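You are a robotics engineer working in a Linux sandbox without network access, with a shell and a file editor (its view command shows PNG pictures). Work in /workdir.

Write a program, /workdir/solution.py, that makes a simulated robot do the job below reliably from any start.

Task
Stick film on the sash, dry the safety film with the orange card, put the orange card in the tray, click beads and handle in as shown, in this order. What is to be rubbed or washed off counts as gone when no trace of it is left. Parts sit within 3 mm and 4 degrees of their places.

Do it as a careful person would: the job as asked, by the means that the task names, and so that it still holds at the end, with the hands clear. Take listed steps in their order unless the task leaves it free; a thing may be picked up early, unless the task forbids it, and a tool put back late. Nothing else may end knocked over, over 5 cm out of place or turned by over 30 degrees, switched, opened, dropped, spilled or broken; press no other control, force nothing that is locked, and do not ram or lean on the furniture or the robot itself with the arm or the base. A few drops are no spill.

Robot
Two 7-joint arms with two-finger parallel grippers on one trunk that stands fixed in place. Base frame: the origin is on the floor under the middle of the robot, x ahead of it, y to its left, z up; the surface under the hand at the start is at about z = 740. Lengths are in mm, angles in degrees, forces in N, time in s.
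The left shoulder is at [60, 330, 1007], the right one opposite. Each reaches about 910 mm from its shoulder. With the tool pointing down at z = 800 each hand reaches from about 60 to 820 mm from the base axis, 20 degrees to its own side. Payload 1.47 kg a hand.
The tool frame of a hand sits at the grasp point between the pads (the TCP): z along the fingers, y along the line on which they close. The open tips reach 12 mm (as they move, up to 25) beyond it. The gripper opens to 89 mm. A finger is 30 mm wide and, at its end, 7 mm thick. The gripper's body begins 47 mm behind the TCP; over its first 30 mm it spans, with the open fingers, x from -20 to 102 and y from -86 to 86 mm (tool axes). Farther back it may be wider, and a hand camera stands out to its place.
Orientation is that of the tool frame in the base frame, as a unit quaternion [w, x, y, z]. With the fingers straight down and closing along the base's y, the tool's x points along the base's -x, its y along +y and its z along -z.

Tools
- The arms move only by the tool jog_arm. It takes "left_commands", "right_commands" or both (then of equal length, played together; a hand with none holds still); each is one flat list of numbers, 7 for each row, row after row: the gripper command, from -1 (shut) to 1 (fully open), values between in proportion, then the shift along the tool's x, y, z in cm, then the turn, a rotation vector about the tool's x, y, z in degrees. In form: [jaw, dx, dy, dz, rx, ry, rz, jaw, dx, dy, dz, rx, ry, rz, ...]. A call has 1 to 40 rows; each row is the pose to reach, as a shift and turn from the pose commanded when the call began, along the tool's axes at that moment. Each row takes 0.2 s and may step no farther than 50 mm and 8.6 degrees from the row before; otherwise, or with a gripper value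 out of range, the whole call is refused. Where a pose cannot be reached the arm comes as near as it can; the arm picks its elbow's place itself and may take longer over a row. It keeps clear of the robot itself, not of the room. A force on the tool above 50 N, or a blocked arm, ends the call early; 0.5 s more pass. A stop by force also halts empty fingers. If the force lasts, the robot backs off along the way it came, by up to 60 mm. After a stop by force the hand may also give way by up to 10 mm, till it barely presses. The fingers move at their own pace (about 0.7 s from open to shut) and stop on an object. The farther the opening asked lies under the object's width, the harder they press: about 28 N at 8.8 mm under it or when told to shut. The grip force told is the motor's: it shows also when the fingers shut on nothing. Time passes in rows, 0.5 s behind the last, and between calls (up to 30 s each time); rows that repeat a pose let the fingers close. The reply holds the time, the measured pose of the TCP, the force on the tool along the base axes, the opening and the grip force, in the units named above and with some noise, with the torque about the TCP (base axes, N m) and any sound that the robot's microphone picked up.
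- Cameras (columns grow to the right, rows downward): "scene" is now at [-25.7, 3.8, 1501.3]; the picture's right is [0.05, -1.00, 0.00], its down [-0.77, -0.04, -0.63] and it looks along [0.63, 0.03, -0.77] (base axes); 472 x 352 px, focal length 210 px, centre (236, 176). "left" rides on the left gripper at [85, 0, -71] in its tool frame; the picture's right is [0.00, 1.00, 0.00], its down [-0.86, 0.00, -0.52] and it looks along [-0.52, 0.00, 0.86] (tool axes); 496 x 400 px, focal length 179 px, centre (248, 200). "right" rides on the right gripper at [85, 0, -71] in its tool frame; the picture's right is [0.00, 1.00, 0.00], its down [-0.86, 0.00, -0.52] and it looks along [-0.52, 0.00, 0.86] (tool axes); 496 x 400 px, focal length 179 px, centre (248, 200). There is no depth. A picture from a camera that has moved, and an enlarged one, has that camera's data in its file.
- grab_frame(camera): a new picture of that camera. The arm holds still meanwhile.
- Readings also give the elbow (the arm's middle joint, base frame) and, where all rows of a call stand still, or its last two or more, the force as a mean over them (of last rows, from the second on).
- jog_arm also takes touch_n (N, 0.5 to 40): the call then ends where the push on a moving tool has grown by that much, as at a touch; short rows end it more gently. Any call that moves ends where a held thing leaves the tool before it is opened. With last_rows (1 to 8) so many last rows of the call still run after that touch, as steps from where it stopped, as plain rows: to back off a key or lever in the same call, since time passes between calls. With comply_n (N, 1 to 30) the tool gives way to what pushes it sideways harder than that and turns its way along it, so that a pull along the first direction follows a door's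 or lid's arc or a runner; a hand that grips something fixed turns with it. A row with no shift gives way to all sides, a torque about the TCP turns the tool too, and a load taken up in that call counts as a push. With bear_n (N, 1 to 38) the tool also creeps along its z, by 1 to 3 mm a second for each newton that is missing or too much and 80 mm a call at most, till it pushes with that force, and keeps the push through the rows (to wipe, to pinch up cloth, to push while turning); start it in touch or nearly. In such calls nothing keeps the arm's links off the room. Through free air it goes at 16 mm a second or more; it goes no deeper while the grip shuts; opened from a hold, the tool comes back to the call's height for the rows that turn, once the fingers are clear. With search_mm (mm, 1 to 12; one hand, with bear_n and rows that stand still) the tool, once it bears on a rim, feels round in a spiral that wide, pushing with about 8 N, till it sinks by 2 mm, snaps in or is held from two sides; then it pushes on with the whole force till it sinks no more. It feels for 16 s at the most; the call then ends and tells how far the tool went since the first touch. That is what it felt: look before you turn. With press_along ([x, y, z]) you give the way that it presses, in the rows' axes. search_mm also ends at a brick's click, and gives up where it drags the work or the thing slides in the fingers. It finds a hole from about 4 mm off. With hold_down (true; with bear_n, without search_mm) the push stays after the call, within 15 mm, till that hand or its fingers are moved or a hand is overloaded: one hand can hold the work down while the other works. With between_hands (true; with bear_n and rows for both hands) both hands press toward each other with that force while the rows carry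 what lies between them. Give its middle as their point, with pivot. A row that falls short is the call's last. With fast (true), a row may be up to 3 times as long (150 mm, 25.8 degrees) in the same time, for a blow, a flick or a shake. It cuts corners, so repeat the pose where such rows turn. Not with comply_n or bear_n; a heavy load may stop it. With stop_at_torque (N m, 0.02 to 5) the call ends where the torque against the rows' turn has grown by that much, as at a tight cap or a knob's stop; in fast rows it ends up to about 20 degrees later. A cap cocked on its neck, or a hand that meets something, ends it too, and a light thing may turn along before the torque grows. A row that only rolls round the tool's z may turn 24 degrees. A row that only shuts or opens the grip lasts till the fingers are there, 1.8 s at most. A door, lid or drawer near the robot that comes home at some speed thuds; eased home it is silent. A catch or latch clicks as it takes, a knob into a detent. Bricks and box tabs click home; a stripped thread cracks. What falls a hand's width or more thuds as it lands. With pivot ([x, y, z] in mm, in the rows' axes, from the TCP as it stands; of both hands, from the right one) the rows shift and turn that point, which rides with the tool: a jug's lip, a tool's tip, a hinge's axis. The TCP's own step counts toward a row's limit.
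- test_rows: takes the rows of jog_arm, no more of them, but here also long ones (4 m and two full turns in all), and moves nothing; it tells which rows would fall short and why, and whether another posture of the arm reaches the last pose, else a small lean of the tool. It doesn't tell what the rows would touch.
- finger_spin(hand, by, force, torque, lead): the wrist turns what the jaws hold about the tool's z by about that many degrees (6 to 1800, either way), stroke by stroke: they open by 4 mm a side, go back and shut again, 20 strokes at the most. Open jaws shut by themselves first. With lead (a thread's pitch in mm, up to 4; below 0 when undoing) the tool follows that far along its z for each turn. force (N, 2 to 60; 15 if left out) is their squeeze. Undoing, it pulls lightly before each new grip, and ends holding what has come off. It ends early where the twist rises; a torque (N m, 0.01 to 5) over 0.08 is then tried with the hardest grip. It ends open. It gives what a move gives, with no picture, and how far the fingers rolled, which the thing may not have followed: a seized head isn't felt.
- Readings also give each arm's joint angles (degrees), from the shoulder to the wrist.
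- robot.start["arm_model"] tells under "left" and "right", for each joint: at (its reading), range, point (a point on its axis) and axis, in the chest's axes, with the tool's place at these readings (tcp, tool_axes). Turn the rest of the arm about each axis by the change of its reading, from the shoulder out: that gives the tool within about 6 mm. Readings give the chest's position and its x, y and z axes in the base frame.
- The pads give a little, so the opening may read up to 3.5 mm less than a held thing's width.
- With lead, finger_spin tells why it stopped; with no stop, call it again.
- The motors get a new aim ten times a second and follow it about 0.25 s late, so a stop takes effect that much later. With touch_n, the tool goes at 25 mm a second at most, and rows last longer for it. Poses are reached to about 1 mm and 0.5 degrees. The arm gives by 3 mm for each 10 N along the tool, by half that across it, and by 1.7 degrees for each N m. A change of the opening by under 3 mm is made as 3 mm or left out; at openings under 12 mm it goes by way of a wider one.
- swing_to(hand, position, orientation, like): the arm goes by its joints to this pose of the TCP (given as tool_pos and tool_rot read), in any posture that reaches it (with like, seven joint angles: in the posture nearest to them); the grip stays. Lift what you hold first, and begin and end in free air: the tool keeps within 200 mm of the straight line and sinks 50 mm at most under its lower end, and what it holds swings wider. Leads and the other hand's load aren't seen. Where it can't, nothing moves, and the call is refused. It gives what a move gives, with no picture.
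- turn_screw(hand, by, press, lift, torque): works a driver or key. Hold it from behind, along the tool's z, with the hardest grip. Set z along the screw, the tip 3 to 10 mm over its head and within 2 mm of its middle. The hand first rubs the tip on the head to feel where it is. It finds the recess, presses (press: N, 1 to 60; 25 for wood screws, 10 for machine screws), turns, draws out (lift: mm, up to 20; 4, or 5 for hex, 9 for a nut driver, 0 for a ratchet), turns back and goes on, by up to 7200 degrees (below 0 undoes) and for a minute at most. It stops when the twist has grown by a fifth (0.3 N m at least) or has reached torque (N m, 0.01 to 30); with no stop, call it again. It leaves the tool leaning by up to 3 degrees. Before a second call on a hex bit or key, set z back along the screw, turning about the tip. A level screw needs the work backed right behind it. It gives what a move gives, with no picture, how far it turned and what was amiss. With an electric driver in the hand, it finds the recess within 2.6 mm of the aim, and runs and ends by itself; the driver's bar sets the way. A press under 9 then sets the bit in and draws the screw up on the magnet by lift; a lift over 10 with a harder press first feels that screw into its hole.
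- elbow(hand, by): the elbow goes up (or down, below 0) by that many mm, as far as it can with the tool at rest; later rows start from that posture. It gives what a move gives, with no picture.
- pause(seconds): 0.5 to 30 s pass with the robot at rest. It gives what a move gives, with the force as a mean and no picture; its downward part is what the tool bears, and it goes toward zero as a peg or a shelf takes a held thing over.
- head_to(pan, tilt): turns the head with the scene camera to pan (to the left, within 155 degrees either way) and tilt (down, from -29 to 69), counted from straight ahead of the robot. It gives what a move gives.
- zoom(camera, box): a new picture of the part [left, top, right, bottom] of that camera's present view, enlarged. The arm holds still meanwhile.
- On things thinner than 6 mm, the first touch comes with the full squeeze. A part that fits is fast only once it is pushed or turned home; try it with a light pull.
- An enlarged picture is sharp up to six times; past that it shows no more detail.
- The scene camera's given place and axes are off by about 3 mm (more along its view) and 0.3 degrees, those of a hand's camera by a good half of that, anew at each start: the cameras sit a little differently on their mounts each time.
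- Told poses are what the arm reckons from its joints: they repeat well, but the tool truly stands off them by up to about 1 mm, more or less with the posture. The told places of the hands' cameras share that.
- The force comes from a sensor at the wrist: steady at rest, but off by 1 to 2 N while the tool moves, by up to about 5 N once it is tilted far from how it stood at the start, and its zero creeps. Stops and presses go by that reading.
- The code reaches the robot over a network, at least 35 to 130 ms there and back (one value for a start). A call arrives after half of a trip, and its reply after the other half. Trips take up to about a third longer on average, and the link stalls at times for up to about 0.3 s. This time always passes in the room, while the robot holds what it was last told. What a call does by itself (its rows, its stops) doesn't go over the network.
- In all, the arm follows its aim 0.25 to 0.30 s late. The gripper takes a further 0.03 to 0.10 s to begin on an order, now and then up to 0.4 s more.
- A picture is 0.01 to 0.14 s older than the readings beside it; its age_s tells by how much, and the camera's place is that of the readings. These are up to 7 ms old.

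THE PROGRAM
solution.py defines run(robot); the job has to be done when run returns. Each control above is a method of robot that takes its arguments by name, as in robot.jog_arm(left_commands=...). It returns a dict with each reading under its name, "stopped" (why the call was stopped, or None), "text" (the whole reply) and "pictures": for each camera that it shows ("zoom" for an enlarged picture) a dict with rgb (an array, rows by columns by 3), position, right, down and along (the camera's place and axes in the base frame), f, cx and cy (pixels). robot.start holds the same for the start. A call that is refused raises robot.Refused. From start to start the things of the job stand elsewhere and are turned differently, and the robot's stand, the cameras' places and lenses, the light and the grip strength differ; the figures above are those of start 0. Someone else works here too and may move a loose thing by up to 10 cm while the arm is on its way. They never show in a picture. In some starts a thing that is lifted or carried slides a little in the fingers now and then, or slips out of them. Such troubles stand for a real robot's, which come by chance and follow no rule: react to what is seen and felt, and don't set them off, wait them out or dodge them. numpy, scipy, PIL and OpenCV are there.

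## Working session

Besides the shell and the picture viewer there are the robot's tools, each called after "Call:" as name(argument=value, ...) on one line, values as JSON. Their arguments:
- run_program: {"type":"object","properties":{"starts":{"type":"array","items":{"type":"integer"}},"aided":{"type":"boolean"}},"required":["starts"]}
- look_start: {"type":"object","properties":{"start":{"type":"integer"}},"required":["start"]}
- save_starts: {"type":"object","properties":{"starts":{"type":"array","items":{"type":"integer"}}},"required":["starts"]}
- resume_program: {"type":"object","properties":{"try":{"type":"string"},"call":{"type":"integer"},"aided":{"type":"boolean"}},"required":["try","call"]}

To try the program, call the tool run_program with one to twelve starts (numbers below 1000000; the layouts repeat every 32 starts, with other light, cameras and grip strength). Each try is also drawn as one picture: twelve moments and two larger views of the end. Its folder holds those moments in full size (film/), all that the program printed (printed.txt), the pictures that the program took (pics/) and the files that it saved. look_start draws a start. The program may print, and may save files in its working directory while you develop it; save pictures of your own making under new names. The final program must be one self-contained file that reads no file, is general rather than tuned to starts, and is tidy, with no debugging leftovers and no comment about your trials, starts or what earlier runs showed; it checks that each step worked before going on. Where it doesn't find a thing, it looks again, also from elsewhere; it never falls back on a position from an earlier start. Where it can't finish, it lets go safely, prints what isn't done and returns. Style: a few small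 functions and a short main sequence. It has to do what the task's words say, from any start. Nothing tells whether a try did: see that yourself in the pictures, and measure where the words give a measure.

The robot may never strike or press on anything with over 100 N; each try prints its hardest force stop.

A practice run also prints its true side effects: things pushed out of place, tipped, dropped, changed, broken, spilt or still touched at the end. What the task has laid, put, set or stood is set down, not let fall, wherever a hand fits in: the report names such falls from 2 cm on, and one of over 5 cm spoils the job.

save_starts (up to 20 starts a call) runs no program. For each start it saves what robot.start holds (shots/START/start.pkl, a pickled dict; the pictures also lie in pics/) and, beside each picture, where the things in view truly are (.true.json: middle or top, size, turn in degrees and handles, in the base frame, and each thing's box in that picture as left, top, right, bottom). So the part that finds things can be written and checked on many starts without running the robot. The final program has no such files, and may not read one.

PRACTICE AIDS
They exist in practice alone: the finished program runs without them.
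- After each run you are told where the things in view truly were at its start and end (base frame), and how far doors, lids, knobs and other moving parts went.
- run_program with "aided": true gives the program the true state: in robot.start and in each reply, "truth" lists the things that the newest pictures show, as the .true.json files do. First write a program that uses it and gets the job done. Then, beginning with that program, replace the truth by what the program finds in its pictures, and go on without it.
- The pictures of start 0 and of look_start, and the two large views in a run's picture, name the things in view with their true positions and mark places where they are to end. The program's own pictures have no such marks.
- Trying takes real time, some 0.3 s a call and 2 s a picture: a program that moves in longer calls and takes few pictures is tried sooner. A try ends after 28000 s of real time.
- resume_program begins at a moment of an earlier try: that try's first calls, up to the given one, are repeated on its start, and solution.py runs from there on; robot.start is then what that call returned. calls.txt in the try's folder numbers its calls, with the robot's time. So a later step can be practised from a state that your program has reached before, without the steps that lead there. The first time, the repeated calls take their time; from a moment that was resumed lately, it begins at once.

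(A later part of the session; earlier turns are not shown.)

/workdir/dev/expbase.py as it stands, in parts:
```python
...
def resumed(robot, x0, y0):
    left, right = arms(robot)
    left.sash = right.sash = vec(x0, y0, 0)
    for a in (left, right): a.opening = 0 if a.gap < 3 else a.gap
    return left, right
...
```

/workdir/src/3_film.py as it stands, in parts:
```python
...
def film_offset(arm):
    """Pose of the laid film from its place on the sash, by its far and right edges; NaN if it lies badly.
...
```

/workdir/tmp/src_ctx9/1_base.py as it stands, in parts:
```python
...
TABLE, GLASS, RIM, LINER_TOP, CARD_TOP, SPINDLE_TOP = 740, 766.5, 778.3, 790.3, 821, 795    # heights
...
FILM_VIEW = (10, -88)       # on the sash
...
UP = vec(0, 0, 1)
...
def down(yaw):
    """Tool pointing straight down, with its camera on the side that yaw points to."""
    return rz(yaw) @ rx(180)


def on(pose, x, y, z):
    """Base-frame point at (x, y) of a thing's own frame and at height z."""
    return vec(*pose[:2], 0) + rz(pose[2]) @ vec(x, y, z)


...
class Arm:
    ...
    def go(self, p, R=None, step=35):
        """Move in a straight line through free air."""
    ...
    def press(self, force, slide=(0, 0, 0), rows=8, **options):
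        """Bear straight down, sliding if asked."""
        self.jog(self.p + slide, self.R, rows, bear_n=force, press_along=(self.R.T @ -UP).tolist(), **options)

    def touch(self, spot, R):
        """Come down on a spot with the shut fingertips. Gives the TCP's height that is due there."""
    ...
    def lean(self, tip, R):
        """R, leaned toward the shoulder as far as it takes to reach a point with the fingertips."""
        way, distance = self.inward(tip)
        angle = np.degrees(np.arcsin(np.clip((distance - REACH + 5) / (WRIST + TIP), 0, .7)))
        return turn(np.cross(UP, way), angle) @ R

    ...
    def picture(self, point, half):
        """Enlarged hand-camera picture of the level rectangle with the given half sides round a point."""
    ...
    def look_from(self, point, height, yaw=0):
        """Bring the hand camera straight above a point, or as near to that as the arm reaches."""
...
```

```bash
cd /workdir && cat src/2_vis.py
```

```text
# ---------------------------------------------------------------- finding things by their outlines

WHITE, DARK, GREY = (0, .3, .7), (0, -.3, -.7), (-1, 0, 1.6)
BLUE, ORANGE, YELLOW, WOOD = (-1, 0, 1), (3, -2, 0), (0, 1.5, -1), (1, 0, -1)


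class Shape:
    """An outline at height z: sides of (x, y, outward normal) samples. In `colour`, a mix of the
    log colour channels, it is brighter inside than outside, or a bright line if `line` is set."""

    def __init__(self, sides, z, colour=WHITE, line=False, usual=True):
        self.sides, self.z, self.colour, self.line, self.usual = sides, z, colour, line, usual


class Lie(Shape):
    """A way in which a part lies: its outline and height, its width between the fingers, the rolls
    about its length of which one brings its underside down, and the hand's yaws that may grip it."""

    def __init__(self, sides, height, width, rolls, flips=(0, 180), **options):
        super().__init__(sides, TABLE + height, **options)
        self.width, self.rolls, self.flips = width, rolls, flips
        self.level = TABLE + max(2, height - 12)


def edge(a, b):
    a, b = vec(*a), vec(*b)
    length = np.linalg.norm(b - a)
    t = np.linspace(.12, .88, max(4, int(length / 4)))[:, None]
    return np.c_[a + t * (b - a), np.tile(vec(b[1] - a[1], a[0] - b[0]) / length, (len(t), 1))]


def arc(radius, first, last):
    t = np.radians(np.linspace(first, last, 8))
    return np.c_[radius * np.cos(t), radius * np.sin(t), np.cos(t), np.sin(t)]


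def rectangle(dx, dy):
    corners = vec((1, -1), (1, 1), (-1, 1), (-1, -1)) * (dx / 2, dy / 2)
    return [edge(corners[k - 1], corners[k]) for k in range(4)]


FRAME = Shape(rectangle(210, 270), RIM)
LINER = Shape(rectangle(116, 208), LINER_TOP, YELLOW)
FILM = Shape(rectangle(136, 196.5), LINER_TOP, line=True)
FRAME_CORNER = Shape([edge((-45, -135), (105, -135)), edge((105, -135), (105, 100))], RIM)
LAID_FILM = Shape([edge((-30, -98.3), (68, -98.3)), edge((68.2, -110), (68.2, 110))], GLASS + .5, GREY)
HOLDER = Shape(rectangle(59, 135), TABLE + 9, WOOD)
CARD = Shape(rectangle(9, 100), CARD_TOP - 2, ORANGE)
LAID_CARD = Shape(rectangle(100, 72), TABLE + 8, ORANGE)
TRAY = Shape(rectangle(140, 124), TABLE + 21, BLUE)
BEADS = {length: [Lie(rectangle(length, 17.5), 10, BEAD_HEIGHT, (90, -90)),
                  Lie(rectangle(length, BEAD_WIDTH), 19, BEAD_WIDTH, (0,)),
                  Lie(rectangle(length, BEAD_WIDTH), 19, BEAD_WIDTH, (180,), colour=DARK, usual=False)]
         for length in (LONG, SHORT)}
HANDLE_TOP = [arc(10.5, -140, -20), arc(10.5, 20, 140), edge((-12, 4.4), (-80, 6.9)), edge((-80, -6.9), (-12, -4.4))]
HANDLE_SIDE = [edge((-10, -8.5), (10, -8.5)), edge((10, -8.5), (10, 8.5)), edge((10, 8.3), (-90, 8)),
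               edge((-90, -3.7), (-12, -3.7))]
SOCKET = [side * (1, 1, -1, -1) for side in rectangle(7, 7)]
HANDLE = [Lie(HANDLE_TOP, 14.4, HUB, (0,)),
          Lie(HANDLE_TOP + SOCKET, 15, HUB - 1.5, (180,), (0,), usual=False),
          Lie(HANDLE_SIDE, 14, 17, (-90,), (0,), usual=False),
          Lie([side * (1, -1, 1, -1) for side in HANDLE_SIDE], 14, 17, (90,), (0,), usual=False)]


def sample(picture, colour, points):
    """Log brightness in a colour at base-frame points; NaN where they are out of the picture."""
    image = np.log(picture['rgb'].astype(np.float32) + 12) @ np.float32(colour)
    pixels = (project(picture, points) - .5).astype(np.float32)
    return cv2.remap(image, pixels[..., 0], pixels[..., 1], cv2.INTER_LINEAR, borderValue=np.nan)


def grid(centre, half, z, step):
    x, y = np.meshgrid(*[np.arange(c - h, c + h, step) for c, h in zip(centre, half)], indexing='ij')
    return np.stack([x, y, np.full(x.shape, z)], -1)


def sash_grid(sash, half, z, step):
    return on(sash, 0, 0, 0) + grid((0, 0), half, z, step) @ rz(sash[2]).T


def match(picture, shape, centre, half, yaws, step, allowed):
    """Best score (0 to 1) and pose of one shape in an area. Every side has to show for a high score."""
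    pad = int(max(np.hypot(*side[:, :2].T).max() for side in shape.sides) / step) + 2
    points = grid(centre, np.add(half, pad * step), shape.z, step / 2)
    smooth = cv2.GaussianBlur(sample(picture, shape.colour, points), (7, 7), 1.5)
    slope = np.nan_to_num(np.gradient(smooth[::2, ::2], step))
    gx, gy = slope / (np.hypot(*slope) + .015)
    points = points[::2, ::2][pad:-pad, pad:-pad]
    (n, m), mask, best = points.shape[:2], allowed(points), (-1, None)
    for yaw in yaws:
        R, sides = rz(yaw)[:2, :2].T, []
        for side in shape.sides:
            side = side[::len(side) // 9 + 1]
            places = zip(np.rint(side[:, :2] @ R / step).astype(int) + pad, np.float32(side[:, 2:] @ R))
            sides.append(-sum(a * gx[i:i + n, j:j + m] + b * gy[i:i + n, j:j + m]
                              for (i, j), (a, b) in places) / len(side))
        score = (np.mean(sides, 0) + np.min(sides, 0)) / 2 * mask
        peak = np.unravel_index(np.argmax(score), score.shape)
        if score[peak] > best[0]:
            best = score[peak], vec(*points[peak][:2], yaw)
    return best


def search(picture, shapes, centre, half, yaws, step=2, least=.62, allowed=lambda points: 1):
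    """Pose and shape of the best match in an area, or (None, None) if nothing there fits.
    Of two shapes that fit alike, the one with more sides wins."""
    (score, pose), shape = max(((match(picture, shape, centre, half, yaws, step, allowed), shape) for shape in shapes),
                               key=lambda found: found[0][0] + .03 * len(found[1].sides))
    return (pose, shape) if score > least else (None, None)


def refine(picture, shape, pose, reaches=(3, 1.5), scaled=False):
    """Pull an outline onto the nearest edges. Gives its pose, its apparent size (if scaled)
    and the share of it that fits."""
    model, scale = np.vstack(shape.sides), 1
    share = np.concatenate([np.full(len(side), len(side) ** -.25) for side in shape.sides])
    for reach in reaches:
        R = rz(pose[2])[:, :2].T
        spokes, normals = scale * model[:, :2] @ R, model[:, 2:] @ R
        t = np.arange(-reach - 2, reach + 2.05, .1)
        outline = on(pose, 0, 0, shape.z) + spokes
        profiles = sample(picture, shape.colour, outline[:, None] + normals[:, None] * t[:, None])
        if shape.line:
            smooth = gaussian_filter1d(profiles, 3)
            edges = np.nan_to_num(smooth - np.maximum(np.roll(smooth, 12, 1), np.roll(smooth, -12, 1)))[:, 20:-20]
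        else:
            edges = -np.nan_to_num(gaussian_filter1d(profiles, 6, order=1))[:, 20:-20]
        offsets, clear = t[20:-20][edges.argmax(1)], edges.max(1) > (.03 if shape.line else .003)
        A = np.c_[normals[:, :2], np.radians(np.cross(spokes, normals)[:, 2]), scaled * (spokes * normals).sum(1)]
        misses = np.zeros(len(A))
        for _ in range(6):
            weights = share * clear / np.hypot(1, 4 * misses / reach)
            change = np.linalg.lstsq(A * weights[:, None], offsets * weights, rcond=1e-6)[0]
            misses = offsets - A @ change
        pose, scale = pose + change[:3], scale * (1 + change[3])
    return pose, scale, np.mean(clear & (np.abs(misses) < 1))


def find_sash(arm):
    """Rough pose of the sash, from the head camera."""
    for pan, tilt in ((0, 50), (-20, 45), (20, 55)):
        arm.call('head_to', pan=pan, tilt=tilt)
        picture = arm.call('grab_frame', camera='scene')['pictures']['scene']
        pose, _ = search(picture, [FRAME], (600, -50), (200, 300), range(-21, 22, 3), step=3)
        if pose is not None:
            return pose
    raise Failed('the sash is not to be seen')


def measure_sash(arm, rough):
    """Look at the sash from two sides. That gives its pose and how the camera sits off its mount."""
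    equations, values, yaws = [], [], []
    for yaw, height in ((0, 240), (-90 * arm.side, 290)):
        picture = arm.look_down(on(rough, 0, 0, RIM), height, (135, 165), yaw)
        pose, _ = search(picture, [FRAME], rough, (30, 30), rough[2] + np.arange(-4, 5), step=3)
        check(pose is not None, 'the sash is not where it was seen')
        pose, scale, _ = refine(picture, FRAME, pose, (6, 3, 1.5), scaled=True)
        equations.append(np.c_[np.eye(3, 2), -arm.R])
        values += [*pose[:2], height * (1 - 1 / scale)]
        yaws.append(pose[2])
        rough = pose
    solution = np.linalg.lstsq(np.vstack(equations), values, rcond=None)[0]
    arm.sash, arm.camera_shift = vec(*solution[:2], np.mean(yaws)), arm.camera_shift + solution[2:]


def survey(arm, name, shapes, yaws, ignore=()):
    """Rough pose of a thing on this arm's side of the sash, looked for from one place after another.
    Faint matches and unusual shapes count only in a second round."""
    def allowed(points):
        x, y, _ = np.moveaxis((points - on(arm.sash, 0, 0, 0)) @ rz(arm.sash[2]), -1, 0)
        free = ((np.abs(x) > 125) | (np.abs(y) > 155)) & (np.abs(arm.side * y - 225) < 375) & (np.abs(x - 25) < 265)
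        for pose in ignore:
            free &= np.linalg.norm(points[..., :2] - pose[:2], axis=-1) > 25
        return free

    for wanted, least in (([shape for shape in shapes if shape.usual], .7), (shapes, .62)):
        for x, y in ((-40, 300), (110, 270), (-130, 130), (-100, 440), (100, 440), (100, 80)):
            spot = on(arm.sash, x, y * arm.side, TABLE + 10)
            picture = arm.look_down(spot, 410, (230, 280))
            pose, shape = search(picture, wanted, spot, (230, 280), yaws, least=least, allowed=allowed)
            if pose is not None:
                return pose, shape
    raise Failed(f'the {name} is not to be seen')


def sash_view(arm):
    """Log brightness of the sash from above, on a millimetre grid in its own frame."""
    picture = arm.look_down(on(arm.sash, 0, 0, RIM), 380, (140, 170))
    points = sash_grid(arm.sash, (118, 148), RIM + 8, 1)
    return cv2.GaussianBlur(np.nan_to_num(sample(picture, WHITE, points)), (7, 7), 1.2)


def fallen_part(arm):
    """Pose of a long thing on the sash that was not there before, or None."""
    view, near = sash_view(arm), np.ones((5, 5))
    view -= np.median(view - arm.bare_sash)
    change = np.maximum(view - cv2.dilate(arm.bare_sash, near), cv2.erode(arm.bare_sash, near) - view) > .22
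    labels = change * cv2.connectedComponents(cv2.dilate(np.uint8(change), np.ones((25, 25))))[1]
    counts = np.bincount(labels.ravel(), change.ravel())
    if counts.max() < 150:
        return None
    dx, dy, x, y = cv2.fitLine(np.float32(np.argwhere(labels == counts.argmax())), cv2.DIST_L2, 0, .01, .01).ravel()
    return vec(*on(arm.sash, x - 118, y - 148, 0)[:2], arm.sash[2] + np.degrees(np.arctan2(dy, dx)))


def inspect(arm, name, shape, rough, half):
    """Exact pose of a thing, from close above its rough pose."""
    picture = arm.look_down(on(rough, 0, 0, shape.z), 230, half)
    pose, _ = search(picture, [shape], rough, (30, 30), rough[2] + np.arange(-6, 7))
    check(pose is not None, f'the {name} is no longer where it was seen')
    return refine(picture, shape, pose)[0], picture
```

```bash
cd /workdir && cat src/4_beads.py src/5_main.py; cat exp.sh; cat tmp/e_film.py; cat pz.py
```

```text
# ---------------------------------------------------------------- picking parts off the table

def grasp_pose(arm, part, level, flip):
    """Tool pose that grips a part at its origin, with the fingertips down to a level."""
    R = arm.lean(on(part, 0, 0, level), down(part[2] + flip))
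    raised = 15 * abs(R[2, 0]) + 17 * abs(R[2, 1])
    return on(part, 0, 0, level + raised) + R[:, 2] * (raised - 4) / R[2, 2] * (1, 1, 0) - TIP * R[:, 2], R


def easiest_grasp(arm, part, level, flips=(0, 180)):
    return min((grasp_pose(arm, part, level, flip) for flip in flips), key=lambda pose: awkwardness(arm, *pose))


def flip_of(part, R):
    """Yaw of a hand that is lined up with a part, counted from the part: 0 or 180."""
    return 180 * (rz(part[2])[:, 0] @ R[:, 0] < 0)


def awkwardness(arm, p, R):
    """Cost of a tool pose: the arm's posture, and whether the camera comes near the leaflet or the wall."""
    x, y, _ = (p + R @ CAMERA - on(arm.sash, 0, 0, 0)) @ rz(arm.sash[2])
    return arm.posture(p, R)[0] + 300 * ((x > 190 and y > -320) or y < -600)


def hover(arm, lies, part, lie):
    """Bring the open hand over a part, looking again until the part is seen right below it.
    Gives its pose, its lie and the tool pose that grips it, or None if it is not there."""
    arm.grip(60)
    for _ in range(4):
        p, R = easiest_grasp(arm, part, lie.level, lie.flips)
        arm.swing(p - 130 * R[:, 2], R)
        arm.go(p - 65 * R[:, 2], R)
        half = np.abs(np.vstack(lie.sides)[:, :2] @ rz(part[2])[:2, :2].T).max(0) + 25
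        picture = arm.picture(on(part, 0, 0, lie.z), half)
        seen, lie = search(picture, lies, part, (20, 20), part[2] + np.arange(-8, 9), step=1)
        if seen is None:
            break
        before, part = part, refine(picture, lie, seen)[0]
        if np.abs(part - before).max() < 6 and flip_of(part, R) in lie.flips:
            return part, lie, *grasp_pose(arm, part, lie.level, flip_of(part, R))
    return None


def drag(arm, part, lie, R, shift, room=False):
    """Slide a part over the table under the shut fingertips. If there is room behind the part
    and it is to go crosswise, hook the fingertips behind it instead."""
    spot, across = on(part, np.vstack(lie.sides)[:, 0].mean(), 0, lie.z), rz(part[2])[:, 1]
    if room and abs(shift @ across) > .7 * np.linalg.norm(shift):
        back = -26 * np.sign(shift @ across) * across
        spot, shift = vec(*(spot + back)[:2], TABLE), shift - back / 2
        R = arm.lean(spot, down(part[2] + flip_of(part, R)))
    else:
        spot += np.clip(50 * R[2, 1], -5, 5) * R[:, 1]
    arm.touch(spot, R)
    arm.press(3, shift, rows=8 + np.linalg.norm(shift) // 10)


def nearer(arm, part):
    """Shift that brings a far part toward the shoulder, round the corner of the jig."""
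    x, y, _ = (on(part, 0, 0, 0) - on(arm.sash, 0, 0, 0)) @ rz(arm.sash[2])
    if x > 130 and y > -260:
        return rz(arm.sash[2]) @ vec(0, -280 - y, 0)
    way, distance = arm.inward(on(part, 0, 0, 0))
    return (distance - REACH + 10) * way


def descend(arm, p, R):
    """Lower the open fingers to a pose. If one of them lands on something before that, stop just
    above it and give the level direction away from that finger; else give a zero vector."""
    unloaded = arm.reading('torque')
    if not arm.feel(p, R) or arm.p[2] < p[2] + 2.5:
        return np.zeros(3)
    arm.press(10, rows=4)
    force, torque = arm.reading('contact_force'), 1000 * (arm.reading('torque') - unloaded)
    arm.press(1, rows=4)
    arm.go(arm.p + 3 * UP)
    across = R[:, 1] * (1, 1, 0)
    return -np.sign((torque - np.cross(TIP * R[:, 2], force)) @ np.cross(across, UP)) * across


def pick(arm, name, lies, yaws):
    """Find a part, drag it clear if need be, and lift it. Gives the pose and the way it lay in."""
    empty = []
    for _ in range(6):
        part, lie = survey(arm, name, lies, yaws, empty)
        found = hover(arm, lies, part, lie)
        if found is None:
            empty.append(part)
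            continue
        part, lie, p, R = found
        if abs(R[2, 1]) > .12:
            drag(arm, part, lie, R, nearer(arm, part), room=True)
            continue
        arm.grip(lie.width + 9)
        arm.go(p - 45 * R[:, 2], R)
        away = descend(arm, p, R)
        if away.any():
            drag(arm, part, lie, R, 22 * away)
            continue
        arm.take(name, lie.width)
        arm.picked_at = arm.p, arm.R
        arm.rise()
        return part, lie
    raise Failed(f'there is no way to grip the {name}')


def set_down(arm, p, R):
    """Lower what the hand holds toward a tool pose until it rests level there, and let go."""
    arm.swing(p - (p[2] - 920) / R[2, 2] * R[:, 2], R)
    arm.feel(p + 10 * R[:, 2], R)
    arm.press(14, rows=16)
    arm.grip(arm.gap + 12)
    arm.rise()


def clear_sash(arm):
    """Note how the sash looks before a part is fetched. At a later try, take what has fallen on it
    since back to the table, going by feel as its height is not known."""
    if arm.bare_sash is None or arm.picked_at is None:
        arm.bare_sash = sash_view(arm)
        return
    for along, opening in ((0, 32), (0, 24), (25, 32), (-25, 24), (0, 32)):
        part = fallen_part(arm)
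        if part is None:
            return
        spot = on(part, along, 0, GLASS + 1)
        p, R = easiest_grasp(arm, vec(*spot[:2], part[2]), spot[2])
        arm.grip(opening)
        arm.swing(p + 120 * UP, R)
        arm.go(p + 55 * UP, R)
        away = descend(arm, p, R)
        arm.grip(0)
        if arm.holds(16, 8) and not arm.is_fast():
            set_down(arm, *arm.picked_at)
        else:
            arm.grip(32)
            arm.go(p + 55 * UP)
            arm.touch(spot + 8 * UP, R)
            arm.press(3, 20 * away)
    check(fallen_part(arm) is None, 'a part lies loose on the sash')


def brightness(arm, point):
    """Mean log brightness round a point."""
    return np.nanmean(sample(arm.picture(point, (40, 40)), WHITE, grid(point[:2], (13, 13), point[2], 1)))


def turn_upright(left, right, part, lie, reach, hold):
    """The left hand takes the picked part by the end that lies `reach` from its origin and rolls its
    underside down; the right hand takes it back in the tool pose `hold`, given from that origin."""
    def roll(angle):
        for step in np.linspace(0, angle, abs(angle) // 90 + 1):
            left.go(p, R @ rz(step))

    def withdraw():
        left.grip(44)
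        left.go(p - 70 * R[:, 2])
        left.park()

    middle, axes = vec(max(470, right.sash[0] - 120), right.sash[1] - 270, 930), rz(-90)
    spin = axes @ rz(-part[2])
    given = middle + spin @ (right.picked_at[0] - on(part, 0, 0, (TABLE + lie.z + 1) / 2)), spin @ right.picked_at[1]
    right.swing(*given)
    right.go(*given)
    p, R = middle - (reach - 25 + TIP) * axes[:, 0], axes @ ry(90)
    left.grip(50)
    left.swing(p - 90 * R[:, 2] + 30 * UP, R)
    left.go(p - 40 * R[:, 2], R)
    if not left.feel(p, R):
        left.grip(0)
    if not left.loaded:
        withdraw()
        raise Failed('the left hand missed the part')
    left.picked_at = vec(*p[:2], TABLE + 30), axes @ ry(125)
    right.grip(50)
    right.go(right.p + 35 * UP)
    top = middle + axes @ hold[0], axes @ hold[1]
    right.go(top[0] + 35 * UP, top[1])
    tops = []
    for angle in lie.rolls:
        roll(angle)
        tops.append(brightness(right, middle + 9 * UP))
    if tops[0] > tops[-1]:
        roll(lie.rolls[0])
    check(left.loaded, 'the part slipped out of the left hand')
    right.go(*top, step=15)
    right.go(*top)
    right.grip(0)
    check(right.loaded, 'the right hand missed the part')
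    withdraw()


def push_home(arm, **options):
    """Push the held part in. If it clicks or stands a light pull, let go of it and tell so."""
    for force in (26, 34):
        if not arm.clicked:
            arm.press(force, **options)
    if not arm.clicked:
        arm.press(2)
        if not arm.is_fast():
            return False
    arm.grip(arm.gap + 8)
    arm.rise()
    arm.bare_sash = None
    return True


# ---------------------------------------------------------------- beads

def bead_grip(bead, lean, depth):
    """Tool pose that holds a bead standing on the glass, with the fingertips `depth` below its top."""
    R = rz(bead[2]) @ lean
    return on(bead, 0, 0, GLASS + BEAD_HEIGHT - depth + 15 * abs(R[2, 0])) - TIP * R[:, 2], R


def lean_along(arm, slot):
    """The least lean of the hand along a bead that brings its slot within reach."""
    centre, along = on(slot, 0, 0, GLASS), rz(slot[2])[:, 0]
    near = np.sign(arm.inward(centre)[0] @ along)
    angle = next((angle for angle in range(20) if arm.inward(
        centre + near * along * (WRIST + 40) * np.sin(np.radians(angle)))[1] < REACH + 5), 20)
    return ry(near * angle) @ down(0)


def regrip(arm, p, R):
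    """Let the bead stand on the glass by itself, and take it again."""
    arm.grip(BEAD_WIDTH + 4)
    arm.go(p, R)
    arm.take('bead', BEAD_WIDTH)


def seat_bead(arm, slot, inner, lean):
    """Stand the bead slantwise in the recess, where it has room, and turn it so that the walls
    centre it. Take it higher up, to clear the frame, slide it against its side wall and push it home."""
    slantwise = arm.sash + (0, 0, slot[2] - arm.sash[2] + 25)
    p, R = bead_grip(slantwise, lean, DEEP)
    arm.swing(p + 100 * UP, R)
    arm.go(p + 30 * UP, R)
    check(arm.feel(p - 8 * UP, R) and arm.holds(BEAD_WIDTH), 'the bead did not meet the glass')
    regrip(arm, p, R)
    beside = vec(*on(slot, 0, 14 * inner, 0)[:2], slot[2])
    arm.go(*bead_grip(beside, lean, DEEP - 2.5), step=4)
    arm.clicked = False
    for depth, beyond in ((4.5, 2.5), (3, 5)):
        regrip(arm, *bead_grip(beside, lean, depth))
        arm.feel(*bead_grip(vec(*on(slot, 0, -beyond * inner, 0)[:2], slot[2]), lean, depth - 1), force=3 * beyond)
        arm.feel(arm.p - 8 * UP)
        if push_home(arm):
            return
        arm.go(*bead_grip(beside, lean, depth - 1), step=4)
    regrip(arm, *bead_grip(beside, lean, DEEP))
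    raise Failed('the bead did not click in')


def fit_bead(left, right, length, x, y, yaw, inner):
    """Fit a bead at (x, y, yaw) on the sash; `inner` is the side of it that faces the glass."""
    slot = vec(*on(right.sash, x, y, 0)[:2], right.sash[2] + yaw)
    clear_sash(right)
    part, lie = pick(right, 'bead', BEADS[length], range(0, 180, 2))
    part[2] += flip_of(part, right.R)
    lean = lean_along(right, slot)
    hold = bead_grip((0, 0, 0), lean, DEEP)[0] - (GLASS + BEAD_HEIGHT / 2) * UP, lean
    turn_upright(left, right, part, lie, length / 2, hold)
    seat_bead(right, slot, inner, lean)


# ---------------------------------------------------------------- handle

def fit_handle(left, right):
    """Grip the handle by its hub and push it onto the spindle, with the lever to the left."""
    clear_sash(right)
    for _ in range(4):
        handle, lie = pick(right, 'handle', HANDLE, range(0, 360, 4))
        p, R = right.picked_at
        if lie is not HANDLE[0]:
            turn_upright(left, right, handle, lie, 95, ((TIP - 6) * UP, down(0)))
            R = down(-90)
        elif R[2, 2] < -np.cos(np.radians(5)):
            break
        set_down(right, on(right.sash, -30, -330, p[2]), R)
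    spin = rz(right.sash[2] - 90 - handle[2])
    p, R = on(right.sash, *SPINDLE, SPINDLE_TOP) + spin @ (p - on(handle, 0, 0, TABLE)), spin @ R
    right.swing(p + 90 * UP, R)
    right.go(p + 8 * UP, R)
    right.go(p + 8 * UP, R)
    right.clicked = False
    check(right.feel(p - 16 * UP, R) and right.holds(HUB), 'the handle did not meet the spindle')
    check(push_home(right, **({'search_mm': 5} if right.p[2] > p[2] - 4 else {})), 'the handle did not click in')


# ---------------------------------------------------------------- the job

def locate_sash(left, right):
    right.park()
    left.park()
    measure_sash(right, find_sash(right))
    right.park()
    measure_sash(left, right.sash)


def free_hands(arms):
    """Put back what the hands hold, and take them out of the way."""
    for arm in arms:
        try:
            if arm.loaded:
                set_down(arm, *arm.picked_at)
            arm.grip(max(arm.opening, arm.gap + 8))
            arm.park()
        except Failed as trouble:
            print(f'While freeing the {arm.hand} hand: {trouble}.')


def attempt(left, right, tries, step):
    """Try a step until it works, and tell whether it did. Between tries only the card is kept in hand."""
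    for _ in range(tries):
        try:
            step()
            return True
        except Failed as trouble:
            print(f'At {left.readings["time_s"]:.0f} s: {trouble}.')
        free_hands([right] if left.holds(CARD_WIDTH, 1.5) else [right, left])
    free_hands([right, left])
    return False


def run(robot):
    readings = dict(robot.start)
    left, right = Arm(robot, 'left', readings), Arm(robot, 'right', readings)
    steps = [('finding the sash', 3, lambda: locate_sash(left, right)),
             ('peeling the film', 3, lambda: peel_film(left)),
             ('laying the film', 1, lambda: lay_film(left, right)),
             ('sticking the film', 2, lambda: stick_film(left, right)),
             ('drying the film', 4, lambda: dry_film(left)),
             ('putting the card in the tray', 4, lambda: stow_card(left)),
             ('the far long bead', 6, lambda: fit_bead(left, right, LONG, 64.5, 0, -90, -1)),
             ('the near long bead', 6, lambda: fit_bead(left, right, LONG, -64.5, 0, -90, 1)),
             ('the left short bead', 6, lambda: fit_bead(left, right, SHORT, 0, 94.5, 0, -1)),
             ('the right short bead', 6, lambda: fit_bead(left, right, SHORT, 0, -94.5, 0, 1)),
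             ('the handle', 6, lambda: fit_handle(left, right))]
    for k, (_, tries, step) in enumerate(steps):
        if not attempt(left, right, tries, step):
            print('Not done:', ', '.join(name for name, _, _ in steps[k:]))
            return
    right.park()
    print('Done.')
#!/bin/bash
cd /workdir; cat src/*.py dev/expbase.py - dev/hook.py > solution.py; python3 -m py_compile solution.py
def run(robot):
    left, right = begin(robot)
    peel_film(left); lay_film(left, right); stick_film(left, right)
import re,glob,sys
for d in sorted(glob.glob('runs/'+sys.argv[1])):
    L=open(d+'/log.txt').read().split('\n'); out=[]; cur=''; on=False
    for l in L:
        m=re.match(r'(\d+) t\d+ (.) (\S+) .*?\[([^\]]*)\]',l)
        if m:
            cur=m.group(3)
            if 'press_film' in l: on=True
            if 'take_card' in l or 'survey' in l and on: break
            if 'touch/feel' in l: z=float(m.group(4).split()[2])
            if 'press_film/press' in l: out.append('P%.0f>%.0f'%(z-791.3,float(m.group(4).split()[2])-791.3))
            if on and m.group(2)=='l' and cur.endswith('grip'): out.append('open')
            if 'stopped in' in l: out.append('STOP')
        elif 'FILM_OFFSET' in l: out.append('('+' '.join('%.1f'%float(x) for x in re.findall(r'-?\d+\.?\d*|nan',l.split('OFFSET')[1]))+')')
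        elif on and 'T safety film' in l and 'open' in out and not cur.endswith('grip'):
            v=re.findall(r'-?\d+\.?\d*',l); out.append('%d/%d'%(float(v[4]),float(v[6])-766))
    print(d[5:].replace('start',''),*out)
```

```bash
cd /workdir && python3 pz.py '084*'; python3 pz.py '086*'; cat dev/expbase.py | head -60; wc dev/*
```

```text
084_172 (1.7 0.8 1.2) (1.7 0.8 1.1) (1.7 0.8 1.1) (1.7 0.8 1.1) (1.6 0.8 1.1) (1.7 0.8 1.1) (1.7 0.8 1.1) (1.7 0.8 1.1) (0.5 0.1 -0.7) (0.5 0.1 -0.7) P14>7 P0>0 P0>0 open 0/5 0/1 P0>0 P0>0 P0>0 P0>0 (1.0 -0.2 -0.8)
084_173 (1.2 1.1 0.9) (1.4 1.1 0.8) (1.4 1.1 0.7) (1.4 0.9 0.7) (1.5 0.6 0.7) (1.5 0.5 0.7) (1.4 0.4 0.7) (1.4 0.3 0.7) (0.6 -0.7 0.3) P-0>-0 P-0>-0 P-0>-0 open 0/1 P-0>-0 P-0>-0 P-0>-0 P-0>-0 (0.5 -0.5 0.5)
084_174 (0.2 -0.6 -0.2) P0>0 P0>0 P0>0 open 0/1 P0>0 P0>0 P0>0 P0>0 (0.1 -0.6 0.2)
084_175 (-1.0 -0.8 -0.8) (-1.0 -0.7 -0.8) (-1.0 -0.8 -0.8) (-1.0 -0.8 -0.8) (-1.0 -0.8 -0.8) (-1.0 -0.8 -0.8) (-1.0 -0.8 -0.8) (-1.0 -0.8 -0.8) (-0.2 -0.3 -0.7) P2>1 P-0>-0 P-0>-0 open 0/1 P-0>-0 P-0>-1 P-0>-0 P0>-0 (0.1 -0.2 -0.4)
084_192 (0.2 -0.3 -0.7) P3>1 P0>-0 P-0>-0 open 1/4 P1>1 P-0>-0 3/3 P-0>-0 0/1 P-0>-0 (-0.1 -0.4 -0.4)
084_193 (0.0 -0.6 -0.1) P-0>-0 P-0>-0 P-0>-0 open 0/1 P-0>-0 P-0>-0 P-0>-0 P-0>-0 (0.1 -0.4 -0.0)
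084_194 (0.3 -1.9 -0.3) P4>-1 P-1>-1 P-1>-1 open 0/2 P-1>-1 P-0>-1 0/2 P-1>-1 P-1>-1 (0.2 -0.6 -0.2)
084_195 (0.7 -1.1 -0.4) P0>0 P1>1 P0>0 open 0/2 P0>0 P1>0 0/1 P0>0 P0>0 (0.2 -1.3 0.2)
084_196 (0.2 -0.5 -0.1) P-1>-1 P-1>-1 P-1>-1 open 0/1 P-1>-1 P-1>-1 P-1>-1 P-1>-1 (0.4 -0.3 0.1)
084_197 (1.3 -1.6 0.1) P4>0 P0>0 P0>0 open 0/2 P1>0 0/1 P0>0 P0>0 P0>0 (1.5 -0.5 0.5)
084_198 (1.0 -0.4 0.0) P-0>-0 P-0>-0 P-0>-0 open 0/1 P-0>-0 P0>0 P0>0 P-0>-0 (0.9 -0.5 0.1)
084_199 (-0.8 -2.2 -0.7) P0>0 P0>0 P0>0 open 0/2 0/1 P0>-0 P0>0 P0>0 P0>0 (-1.3 -0.5 -0.1)
086_200 (0.4 -0.1 -0.4) P13>11 P8>-0 P-0>-0 open 0/2 P-0>-0 P-0>-0 P-0>-0 P-0>-0 (1.9 -1.1 0.1)
086_201 (0.2 -0.6 -0.6) P5>1 P0>0 P0>0 open 0/1 P2>2 P3>2 P1>1 P0>0 (0.8 -0.6 -0.4)
086_202 (0.7 -0.9 -0.1) P-0>-0 P-0>-0 P-0>-0 open 0/1 P-0>-0 P-0>-0 P-0>-0 P-0>-0 (1.1 -1.3 0.1)
086_203 (-0.5 -1.2 -0.4) P4>0 P0>0 P0>0 open 0/1 P0>0 P0>0 P0>0 P0>0 (-0.2 -1.2 -0.2)
086_204 (-0.2 -0.5 -0.7) P-0>-0 P-0>-0 P-0>-0 open 0/2 0/1 P-0>-0 P-0>-0 P-0>-0 P-0>-0 (1.0 0.6 0.7)
086_205 (2.1 0.1 0.2) (1.9 -0.1 0.4) (1.9 -0.1 0.4) (1.8 -0.1 0.4) (1.8 -0.1 0.4) P5>0 P0>0 P0>0 open 0/1 P0>0 P0>0 P0>-0 P0>0 (1.9 0.2 0.3)
086_206 (1.3 -0.5 -0.5) P0>-0 P-0>-0 P-0>-0 open 0/1 P-0>-0 P-0>-0 P-0>-0 P-0>-0 (1.8 -0.2 -0.4)
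086_207 (0.5 0.1 0.1) P1>1 P0>0 P1>0 open 0/1 P0>0 P1>0 P1>0 P0>0 (0.6 0.2 0.3)
086_224 (0.2 0.1 -0.2) P2>0 P0>-0 P0>0 open 0/2 P0>0 0/1 P0>0 P0>0 P0>0 (1.6 0.1 0.4)
086_226 (1.7 -0.5 0.9) (1.7 -0.6 0.9) (1.8 -0.6 0.9) (1.8 -0.6 0.9) (1.8 -0.6 0.9) (1.8 -0.6 0.9) (1.8 -0.6 0.9) (1.8 -0.7 0.9) (1.0 -0.6 0.8) P3>1 P0>0 P1>0 open 0/1 P0>0 P1>1 P0>0 P0>0 (1.0 -0.5 0.7)
086_227 (0.5 -0.9 -0.6) P0>0 P0>0 P0>0 open 0/1 P0>0 P0>0 P0>0 P0>0 (0.4 -0.6 0.3)
086_230 (0.5 -1.8 1.3) (0.7 -0.7 -0.6) P0>0 P10>2 P6>5 open 4/10 4/11 P2>2 4/12 P3>3 P0>0 P4>3 4/13 (0.6 -1.2 1.3)

def arms(robot):
    if 'left' not in robot.start.get('pictures', {}):
        robot.start['pictures'] = {h: robot.grab_frame(camera=h)['pictures'][h] for h in ('left', 'right')}
    readings = dict(robot.start)
    return Arm(robot, 'left', readings), Arm(robot, 'right', readings)
def truth(arm, name):
    return [t for t in arm.readings.get('truth', []) if t['name'] == name]
def begin(robot):
    left, right = arms(robot)
    locate_sash(left, right); left.park()
    return left, right
def resumed(robot, x0, y0):
    left, right = arms(robot)
    left.sash = right.sash = vec(x0, y0, 0)
    for a in (left, right): a.opening = 0 if a.gap < 3 else a.gap
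    return left, right
def sideview(right):
    right.rise()
    R = rz(90) @ ry(-35) @ down(0)
    right.go(on(right.sash, 20, -150, 900), R); right.go(on(right.sash, 20, -110, 835), R)
    right.picture(on(right.sash, 0, 50, GLASS), (80, 110))
    right.go(on(right.sash, 20, -150, 900), R)
def auto(robot):
    left, right = arms(robot)
    p = left.p
    return resumed(robot, round((p[0] + 58 - 40) / 50) * 50 + 40, round((p[1] - 67) / 50) * 50)
    1   944  6737 dev/G.py
    1   186  1511 dev/ch.py
   27   145  1113 dev/expbase.py
   50   317  2375 dev/hook.py
   47   363  2387 dev/kin.py
   86   578  4405 dev/lib.py
   91   666  4893 dev/vis.py
  303  3199 23421 total
```

```bash
cd /workdir && ls runs | tail -30; cat ofp.py; cat pa.py; cat tz.sh; cat cl.sh; df -h /workdir | tail -1
```

```text
084_start198
084_start199
085_start194
085_start199
086_start200
086_start201
086_start202
086_start203
086_start204
086_start205
086_start206
086_start207
086_start224
086_start226
086_start227
086_start230
087_start16
087_start17
087_start18
087_start19
087_start20
087_start21
087_start22
087_start23
087_start24
087_start25
088_start25
089_start25
090_start25
091_start25
# far-edge close-ups of film_offset pictures: run,k (k-th film_offset) ...
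import glob,json,sys,re,numpy as np,cv2
from PIL import Image
exec(open('src/1_base.py').read())
rows=[]
for a in sys.argv[1:]:
    s,k=a.split(','); L=open('runs/%s/log.txt'%s).read().split('\n')
    Z=[l for l in L if re.match(r'\d+ t\d+ . \S*picture ',l)]
    idx=[i for i,l in enumerate(Z) if 'film_offset' in l][int(k)]
    f=sorted(glob.glob('runs/%s/pics/*zoom.png'%s))[idx]
    m=re.findall(r'refine \[ *(\S+) +(\S+) .*\n.*refine.*\n.*FILM_OFFSET(.*)','\n'.join(L))[int(k)]; print(a,m)
    x0,y0=float(m[0]),float(m[1])
    c={k:np.array(v) for k,v in json.load(open(f[:-4]+'.json')).items()}
    im=np.array(Image.open(f).convert('RGB'))
    Y,X=np.meshgrid(np.arange(110,-110,-.18),np.arange(78,58,-.18))
    P=np.stack([X+x0,Y+y0,np.full(Y.shape,766.5)],-1); px=(project(c,P)-.5).astype('float32')
    rows.append(cv2.remap(im,px[...,0],px[...,1],cv2.INTER_CUBIC)); rows.append(np.zeros((4,Y.shape[1],3),'uint8'))
Image.fromarray(np.vstack(rows)).save('tmp/m.png')
import glob,re,sys,subprocess
args=[]
for d in sorted(glob.glob('runs/'+sys.argv[2])):
    L=open(d+'/log.txt').read()
    m=re.findall(r'refine \[ *(\S+) +(\S+) .*\n.*refine.*\n.*FILM_OFFSET',L)[0]
    args.append('%s,%d,%d'%(d[5:],round((float(m[0])-40)/50)*50+40,round(float(m[1])/50)*50))
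import numpy as np
from PIL import Image
rows=[]
for k in range(0,len(args),4):
    subprocess.run(['python3','prof.py',sys.argv[1]]+args[k:k+4],check=True); rows.append(Image.open('tmp/m.png').copy())
W=Image.new('RGB',(rows[0].width,sum(r.height+8 for r in rows)),'blue')
for k,r in enumerate(rows): W.paste(r,(0,k*(r.height+8)))
W.save('tmp/m.png')
#!/bin/bash
./cl.sh $1 $2 $3 400 | sed -E 's/ rel \[[^]]*\]//g; s/\| T (long|short|sash|orange|tray)[^|]*//g; s/\| T sho.*//; s/gap [0-9.]* //' | grep -E "T \(|press|feel|stopped|OFFSET" | cut -c1-140
#!/bin/bash
# cl.sh run first last [width]: one line per call, truths appended
./lg.sh $1 $2 $3 $5 | sed -E 's/safety film//; s/^([0-9]+) t[0-9]+ /\1 /; s/\.([] ])/\1/g' | awk '/^[0-9]/{printf "\n%s", $0; next} {printf " |%s", $0}' | sed -E 's/ +/ /g' | cut -c1-${4:-170}; echo
/dev/vda        252G  4.3G   77G   6% /
```

```bash
cd /workdir && cat dev/hook.py; sed -n 100,135p runs/087_start25/calls.txt | cut -c1-150; cat runs/087_start25/printed.txt; for r in 088 089 090 091; do echo == $r; ./tz.sh ${r}_start25 0 60 | tail -14; done
```

```text
import sys, time
LOG = open('log.txt', 'w')
def log(*a): print(*a, file=LOG, flush=True)
_call = Arm.call
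LAST = set()
def call(self, tool, **kw):
    who = [f.name for f in __import__('traceback').extract_stack()[-6:-1] if f.name not in ('run', 'call', 'jog', 'attempt', '<module>', '_run_code', '_run_module_as_main', 'go_', 'w_', '<lambda>')]
    call.n += 1
    r = _call(self, tool, **kw)
    o = {k[0]: v for k, v in kw.items() if k in ('touch_n', 'bear_n', 'search_mm')}
    stop = (r['stopped'] or '')
    stop = 'TOUCH' if 'as much as was asked' in stop else stop[:200]
    log(call.n, 't%.0f' % self.readings['time_s'], self.hand[0], '/'.join(who), o or '', self.p.round(1), 'F', self.reading('contact_force').round().astype(int), 'gap', self.gap, 'q', self.reading('joint angles').round().astype(int), r.get('heard') or '', stop)
    for t in r.get('truth', []):
        if t['name'] in ('safety film', 'orange card', 'long bead', 'short bead', 'sash handle', 'tray'):
            key = (t['name'], tuple(t.get('centre', t.get('top'))), t['yaw'], t.get('tilt'), tuple(t.get('foot_top_z', ())))
            if key not in LAST:
                LAST.add(key); log('      T', *key, 'rel', (self.R.T @ (vec(*key[1]) - self.p)).round())
    return r
call.n = 0
Arm.call = call
_match = match
def match(picture, shape, *a):
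    r = _match(picture, shape, *a); log('      match %.2f' % r[0], r[1].round(1), shape.z); return r
_refine = refine
def refine(*a, **k):
    r = _refine(*a, **k); log('      refine', r[0].round(2), round(r[1], 4), round(r[2], 2)); return r
np.set_printoptions(suppress=True, linewidth=200)
_run = run
def run(robot):
    try: _run(robot)
    except Failed as e: print('GAVE UP', e)
def _wrap(n):
    g = globals(); f = g[n]
    def w_(*a, **k):
        r = f(*a, **k); log('      ' + n.upper(), None if r is None else np.round(r, 2)); return r
    g[n] = w_
for n in ('brightness', 'film_offset', 'wet_area', 'fallen_part', 'descend'): _wrap(n)
_Finit = Failed.__init__
def _fi(self, *a): _Finit(self, *a); log('      FAILED', *a)
Failed.__init__ = _fi

_go = Arm.go
def go_(self, p, R=None, step=35):
    R = self.R if R is None else R
    _go(self, p, R, step)
    e, a = np.linalg.norm(self.p - p), np.degrees(np.linalg.norm(cv2.Rodrigues(R.T @ self.R)[0]))
    if e > 4 or a > 2.5: log('      SHORT %.1f mm %.1f deg' % (e, a))
Arm.go = go_
100 163.4 s jog_arm
101 164.4 s jog_arm
102 165.2 s jog_arm
103 166.0 s jog_arm
104 167.0 s jog_arm
105 169.8 s jog_arm
106 171.6 s jog_arm
107 172.6 s jog_arm
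108 173.5 s jog_arm
109 174.3 s jog_arm
110 175.7 s jog_arm
111 177.9 s jog_arm
112 179.7 s jog_arm
113 181.5 s jog_arm
114 182.5 s jog_arm
115 183.3 s jog_arm
116 184.7 s jog_arm
117 187.4 s swing_to
118 189.2 s jog_arm
119 190.2 s swing_to
120 191.0 s jog_arm
121 192.1 s jog_arm
122 197.3 s jog_arm
123 200.2 s jog_arm
124 202.0 s jog_arm
125 203.0 s jog_arm
126 203.8 s jog_arm
127 204.6 s jog_arm
128 206.4 s jog_arm
129 209.3 s jog_arm
130 211.1 s jog_arm
131 212.1 s jog_arm
132 212.9 s jog_arm
133 213.7 s jog_arm
134 215.2 s jog_arm
135 217.5 s jog_arm
At 180 s: the film does not lie flat.
At 219 s: the film does not lie flat.
Not done: sticking the film, drying the film, putting the card in the tray, the far long bead, the near long bead, the left short bead, the right short bead, the handle
== 088
1 r rise/go [643.2 23.1 822.6] F [0 0 -1] | T (690, -50, 773) -89 0 (766, 779) 
6 r film_offset/picture [631.8 -136.9 928.9] F [0 0 0] | refine [690.88 -48.49 0.27] 1 1.0 | refine [689.47 -48.29 1.67] 1 1.0 | FILM_OFFSET
== 089
1 r touch/go [644 24.1 820.3] F [0 0 0] | T (690, -50, 773) -89 0 (766, 779) 
5 r touch/feel {'t': 3} [655.6 23.6 797.9] F [1 0 0] TOUCH
6 r press {'b': 4} [658.5 23.5 797.2] F [-1 1 4] 
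12 r film_offset/picture [631.6 -137.1 930.1] F [0 0 0] | refine [690.71 -48.58 0.24] 1 1.0 | refine [689.33 -48.37 1.64] 1 1.0 | FILM_OFFSE
16 r touch/feel {'t': 3} [706.9 20.5 793.6] F [0 0 1] TOUCH
17 r press {'b': 4} [709.7 21.7 793.4] F [-2 -1 5] 
23 r film_offset/picture [631.6 -138.3 929.5] F [0 0 0] | refine [690.75 -48.72 0.26] 1 1.0 | refine [689.34 -48.54 1.67] 1 0.99 | FILM_OFFS
27 r touch/feel {'t': 3} [655.3 23 798.2] F [0 1 0] TOUCH
28 r press {'b': 10} [661 24.5 796.5] F [-2 0 8] 
34 r film_offset/picture [631.8 -138.1 929] F [0 0 0] | refine [690.71 -48.26 0.25] 1 1.0 | refine [689.33 -48.09 1.68] 1 1.0 | FILM_OFFSET 
38 r touch/feel {'t': 3} [706.9 21.2 793.5] F [0 0 1] TOUCH
39 r press {'b': 10} [710.6 22.5 793.3] F [-5 -2 10] 
45 r film_offset/picture [631 -137.8 929.7] F [0 0 0] | refine [690.69 -48.57 0.26] 1 1.0 | refine [689.24 -48.36 1.63] 1 1.0 | FILM_OFFSET 
== 090
7 r touch/feel {'t': 3} [734.2 -38.4 793.5] F [0 0 1] TOUCH | T (689, -52, 784) -90 7 (766, 802)
8 r press_film/press {'b': 7} [734.2 -38.3 793.4] F [-1 -1 7] 
14 r film_offset/picture [631.3 -136.7 929.5] F [0 0 0] | refine [690.74 -48.46 0.26] 1 1.0 | refine [689.49 -49.11 -0.25] 1 0.97 | FILM_OFF
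18 r touch/feel {'t': 3} [734.9 -80.1 792.9] F [0 0 1] TOUCH
19 r press_film/press {'b': 7} [735.9 -79.5 792.6] F [-3 -2 8] 
25 r film_offset/picture [632.4 -137.5 929.9] F [0 0 0] | refine [690.41 -48.48 0.24] 1 1.0 | refine [689.59 -48.86 -0.11] 1 1.0 | FILM_OFFS
29 r touch/feel {'t': 3} [736.2 -122.9 792.2] F [0 0 0] TOUCH
30 r press_film/press {'b': 7} [736.7 -122.7 792.1] F [-1 0 6] | T (689, -51, 784) -90 7 (766, 802)
36 r film_offset/picture [632 -137.8 929.5] F [0 0 0] | refine [690.94 -48.4 0.23] 1 1.0 | refine [690.25 -48.72 -0.02] 1 1.0 | FILM_OFFSET 
40 r touch/feel {'t': 3} [736.5 -122.4 792.2] F [0 0 1] TOUCH
41 r press_film/press {'b': 7} [736.7 -122.3 792] F [-3 -1 7] 
42 l grip [630.5 16.9 802.9] F [0 0 0] | T (689, -51, 782) -90 7 (766, 798)
43 l go [591.9 17.3 835.3] F [0 0 0] | T (689, -51, 767) -90 0 (766, 767)
53 r film_offset/picture [632 -137.2 929.4] F [0 0 0] | refine [690.73 -48.56 0.24] 1 1.0 | refine [689.79 -48.96 0.02] 1 1.0 | FILM_OFFSET 
== 091
1 l grip [630.1 17 803.2] F [0 0 0] | T (689, -51, 783) -89 5 (766, 799) 
2 l go [622.9 16.7 809.9] F [0 0 0] | T (689, -51, 782) -89 0 (766, 797)
3 l go [613.7 16.9 815.8] F [-2 0 1] | T (689, -51, 781) -89 0 (766, 795)
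4 l go [607.8 17.8 822.7] F [0 0 0] | T (689, -51, 772) -89 0 (766, 777)
16 r film_offset/picture [632.2 -138 929.4] F [0 0 0] | refine [690.63 -48.41 0.32] 1 1.0 | refine [689.05 -48.71 1.09] 1 1.0 | FILM_OFFSET 
```

```bash
cd /workdir && ./exp.sh <<'EOF'
def run(robot):
    left, right = resumed(robot, 690, -50)
    for x, y, f in ((-45, 73, 15), (-48, 80, 25), (-48, 80, 36), (-48, 40, 36)):
        spot = on(right.sash, x, y, GLASS)
        right.touch(spot, right.lean(spot, down(0)))
        right.press(f, rows=14)
        right.go(right.p + 25 * UP)
        right.picture(on(right.sash, 0, 50, GLASS), (80, 110))
    right.look_from(on(right.sash, *FILM_VIEW, GLASS), 250)
    film_offset(right)
EOF
```

```text
(no output)
```

Call:
resume_program(try="087_start25", call=112, aided=true)

```text
start 25: the program ran to its end; ended at 226 s after 41 calls; force stops 0; side effects: none; picture: runs/092_start25/film.png
truly, at the start (base frame, mm): safety film middle [744.0, 260.0, 790.0], turned -90.0 degrees; orange card middle [563.0, 185.0, 785.0], turned -90.0 degrees; tray top [583.0, 326.0, 744.0], turned -100.0 degrees; long bead middle [751.0, -385.0, 745.0], turned 86.0 degrees; short bead middle [648.0, -311.0, 745.0], turned -124.0 degrees; long bead middle [708.0, -231.0, 745.0], turned -178.0 degrees; short bead middle [633.0, -522.0, 745.0], turned -126.0 degrees; sash handle middle [527.0, -278.0, 749.0], turned -47.0 degrees; drip tray middle [583.0, 326.0, 751.0], turned -100.0 degrees; small sash middle [690.0, -50.0, 773.0], turned -90.0 degrees
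truly, at the end (base frame, mm): safety film middle [689.0, -50.0, 773.0], turned -88.0 degrees; orange card middle [563.0, 185.0, 785.0], turned -90.0 degrees; tray top [583.0, 326.0, 744.0], turned -100.0 degrees; long bead middle [751.0, -385.0, 745.0], turned 86.0 degrees; short bead middle [648.0, -311.0, 745.0], turned -124.0 degrees; long bead middle [708.0, -231.0, 745.0], turned -178.0 degrees; short bead middle [633.0, -522.0, 745.0], turned -126.0 degrees; sash handle middle [527.0, -278.0, 749.0], turned -47.0 degrees; small sash middle [690.0, -50.0, 773.0], turned -90.0 degrees; sash leaflet middle [1000.0, -108.0, 873.0], turned -87.0 degrees; drip tray middle [583.0, 326.0, 751.0], turned -100.0 degrees
```

```bash
cd /workdir && ./tz.sh 092_start25 0 60; ls runs/092_start25/pics; cat mont.py | head -20
```

```text
1 r touch/go [644.2 24.3 820.4] F [0 0 0] | T (690, -50, 773) -89 0 (766, 779) 
5 r touch/feel {'t': 3} [645.3 23.1 800.7] F [1 0 1] TOUCH
6 r press {'b': 15} [648 24.4 799.7] F [-1 -1 14] 
13 r touch/feel {'t': 3} [642.1 30.3 801.7] F [1 0 1] TOUCH
14 r press {'b': 25} [645.6 31.9 800.2] F [-4 -4 25] 
15 r go [642 30.5 803.9] F [0 0 0] | T (689, -50, 773) -88 0 (766, 779)
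21 r touch/feel {'t': 3} [642.3 30 801.6] F [0 0 0] TOUCH
22 r press {'b': 36} [647.4 32.3 799.7] F [-8 -7 36] | T (689, -50, 773) -89 0 (766, 779)
30 r touch/feel {'t': 3} [642.6 -9.8 799.5] F [0 0 1] TOUCH
31 r press {'b': 36} [646 -8.1 796.2] F [-11 -6 35] 
39 r film_offset/picture [632 -138.4 928.5] F [0 0 0] | refine [690.16 -48.28 0.36] 1 1.0 | refine [688.76 -48.13 1.74] 1 1.0 | FILM_OFFSET 
140_left.json
140_left.png
141_right.json
141_right.png
151_zoom.json
151_zoom.png
160_zoom.json
160_zoom.png
170_zoom.json
170_zoom.png
178_zoom.json
178_zoom.png
184_zoom.json
184_zoom.png
import sys
from PIL import Image, ImageDraw
def mont(out, files, cols=2, scale=1.0, rot=False):
    ims=[Image.open(f).convert('RGB') for f in files]
    if rot: ims=[i.rotate(180) for i in ims]
    ims=[i.resize((int(i.width*scale),int(i.height*scale)),Image.LANCZOS) for i in ims]
    w=max(i.width for i in ims);h=max(i.height for i in ims)
    rows=(len(ims)+cols-1)//cols
    M=Image.new('RGB',(w*cols,h*rows))
    for k,i in enumerate(ims):
        d=ImageDraw.Draw(i); d.text((2,2),files[k].split('/')[-1],fill=(255,255,0))
        M.paste(i,((k%cols)*w,(k//cols)*h))
    M.save(out)
if __name__=='__main__':
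    mont(sys.argv[1],sys.argv[4:],int(sys.argv[2]),abs(float(sys.argv[3])),float(sys.argv[3])<0)
```

```bash
cd /workdir && python3 mont.py tmp/m.png 2 1.0 runs/092_start25/pics/{151,170,178,184}_zoom.png
```

```text
(no output)
```

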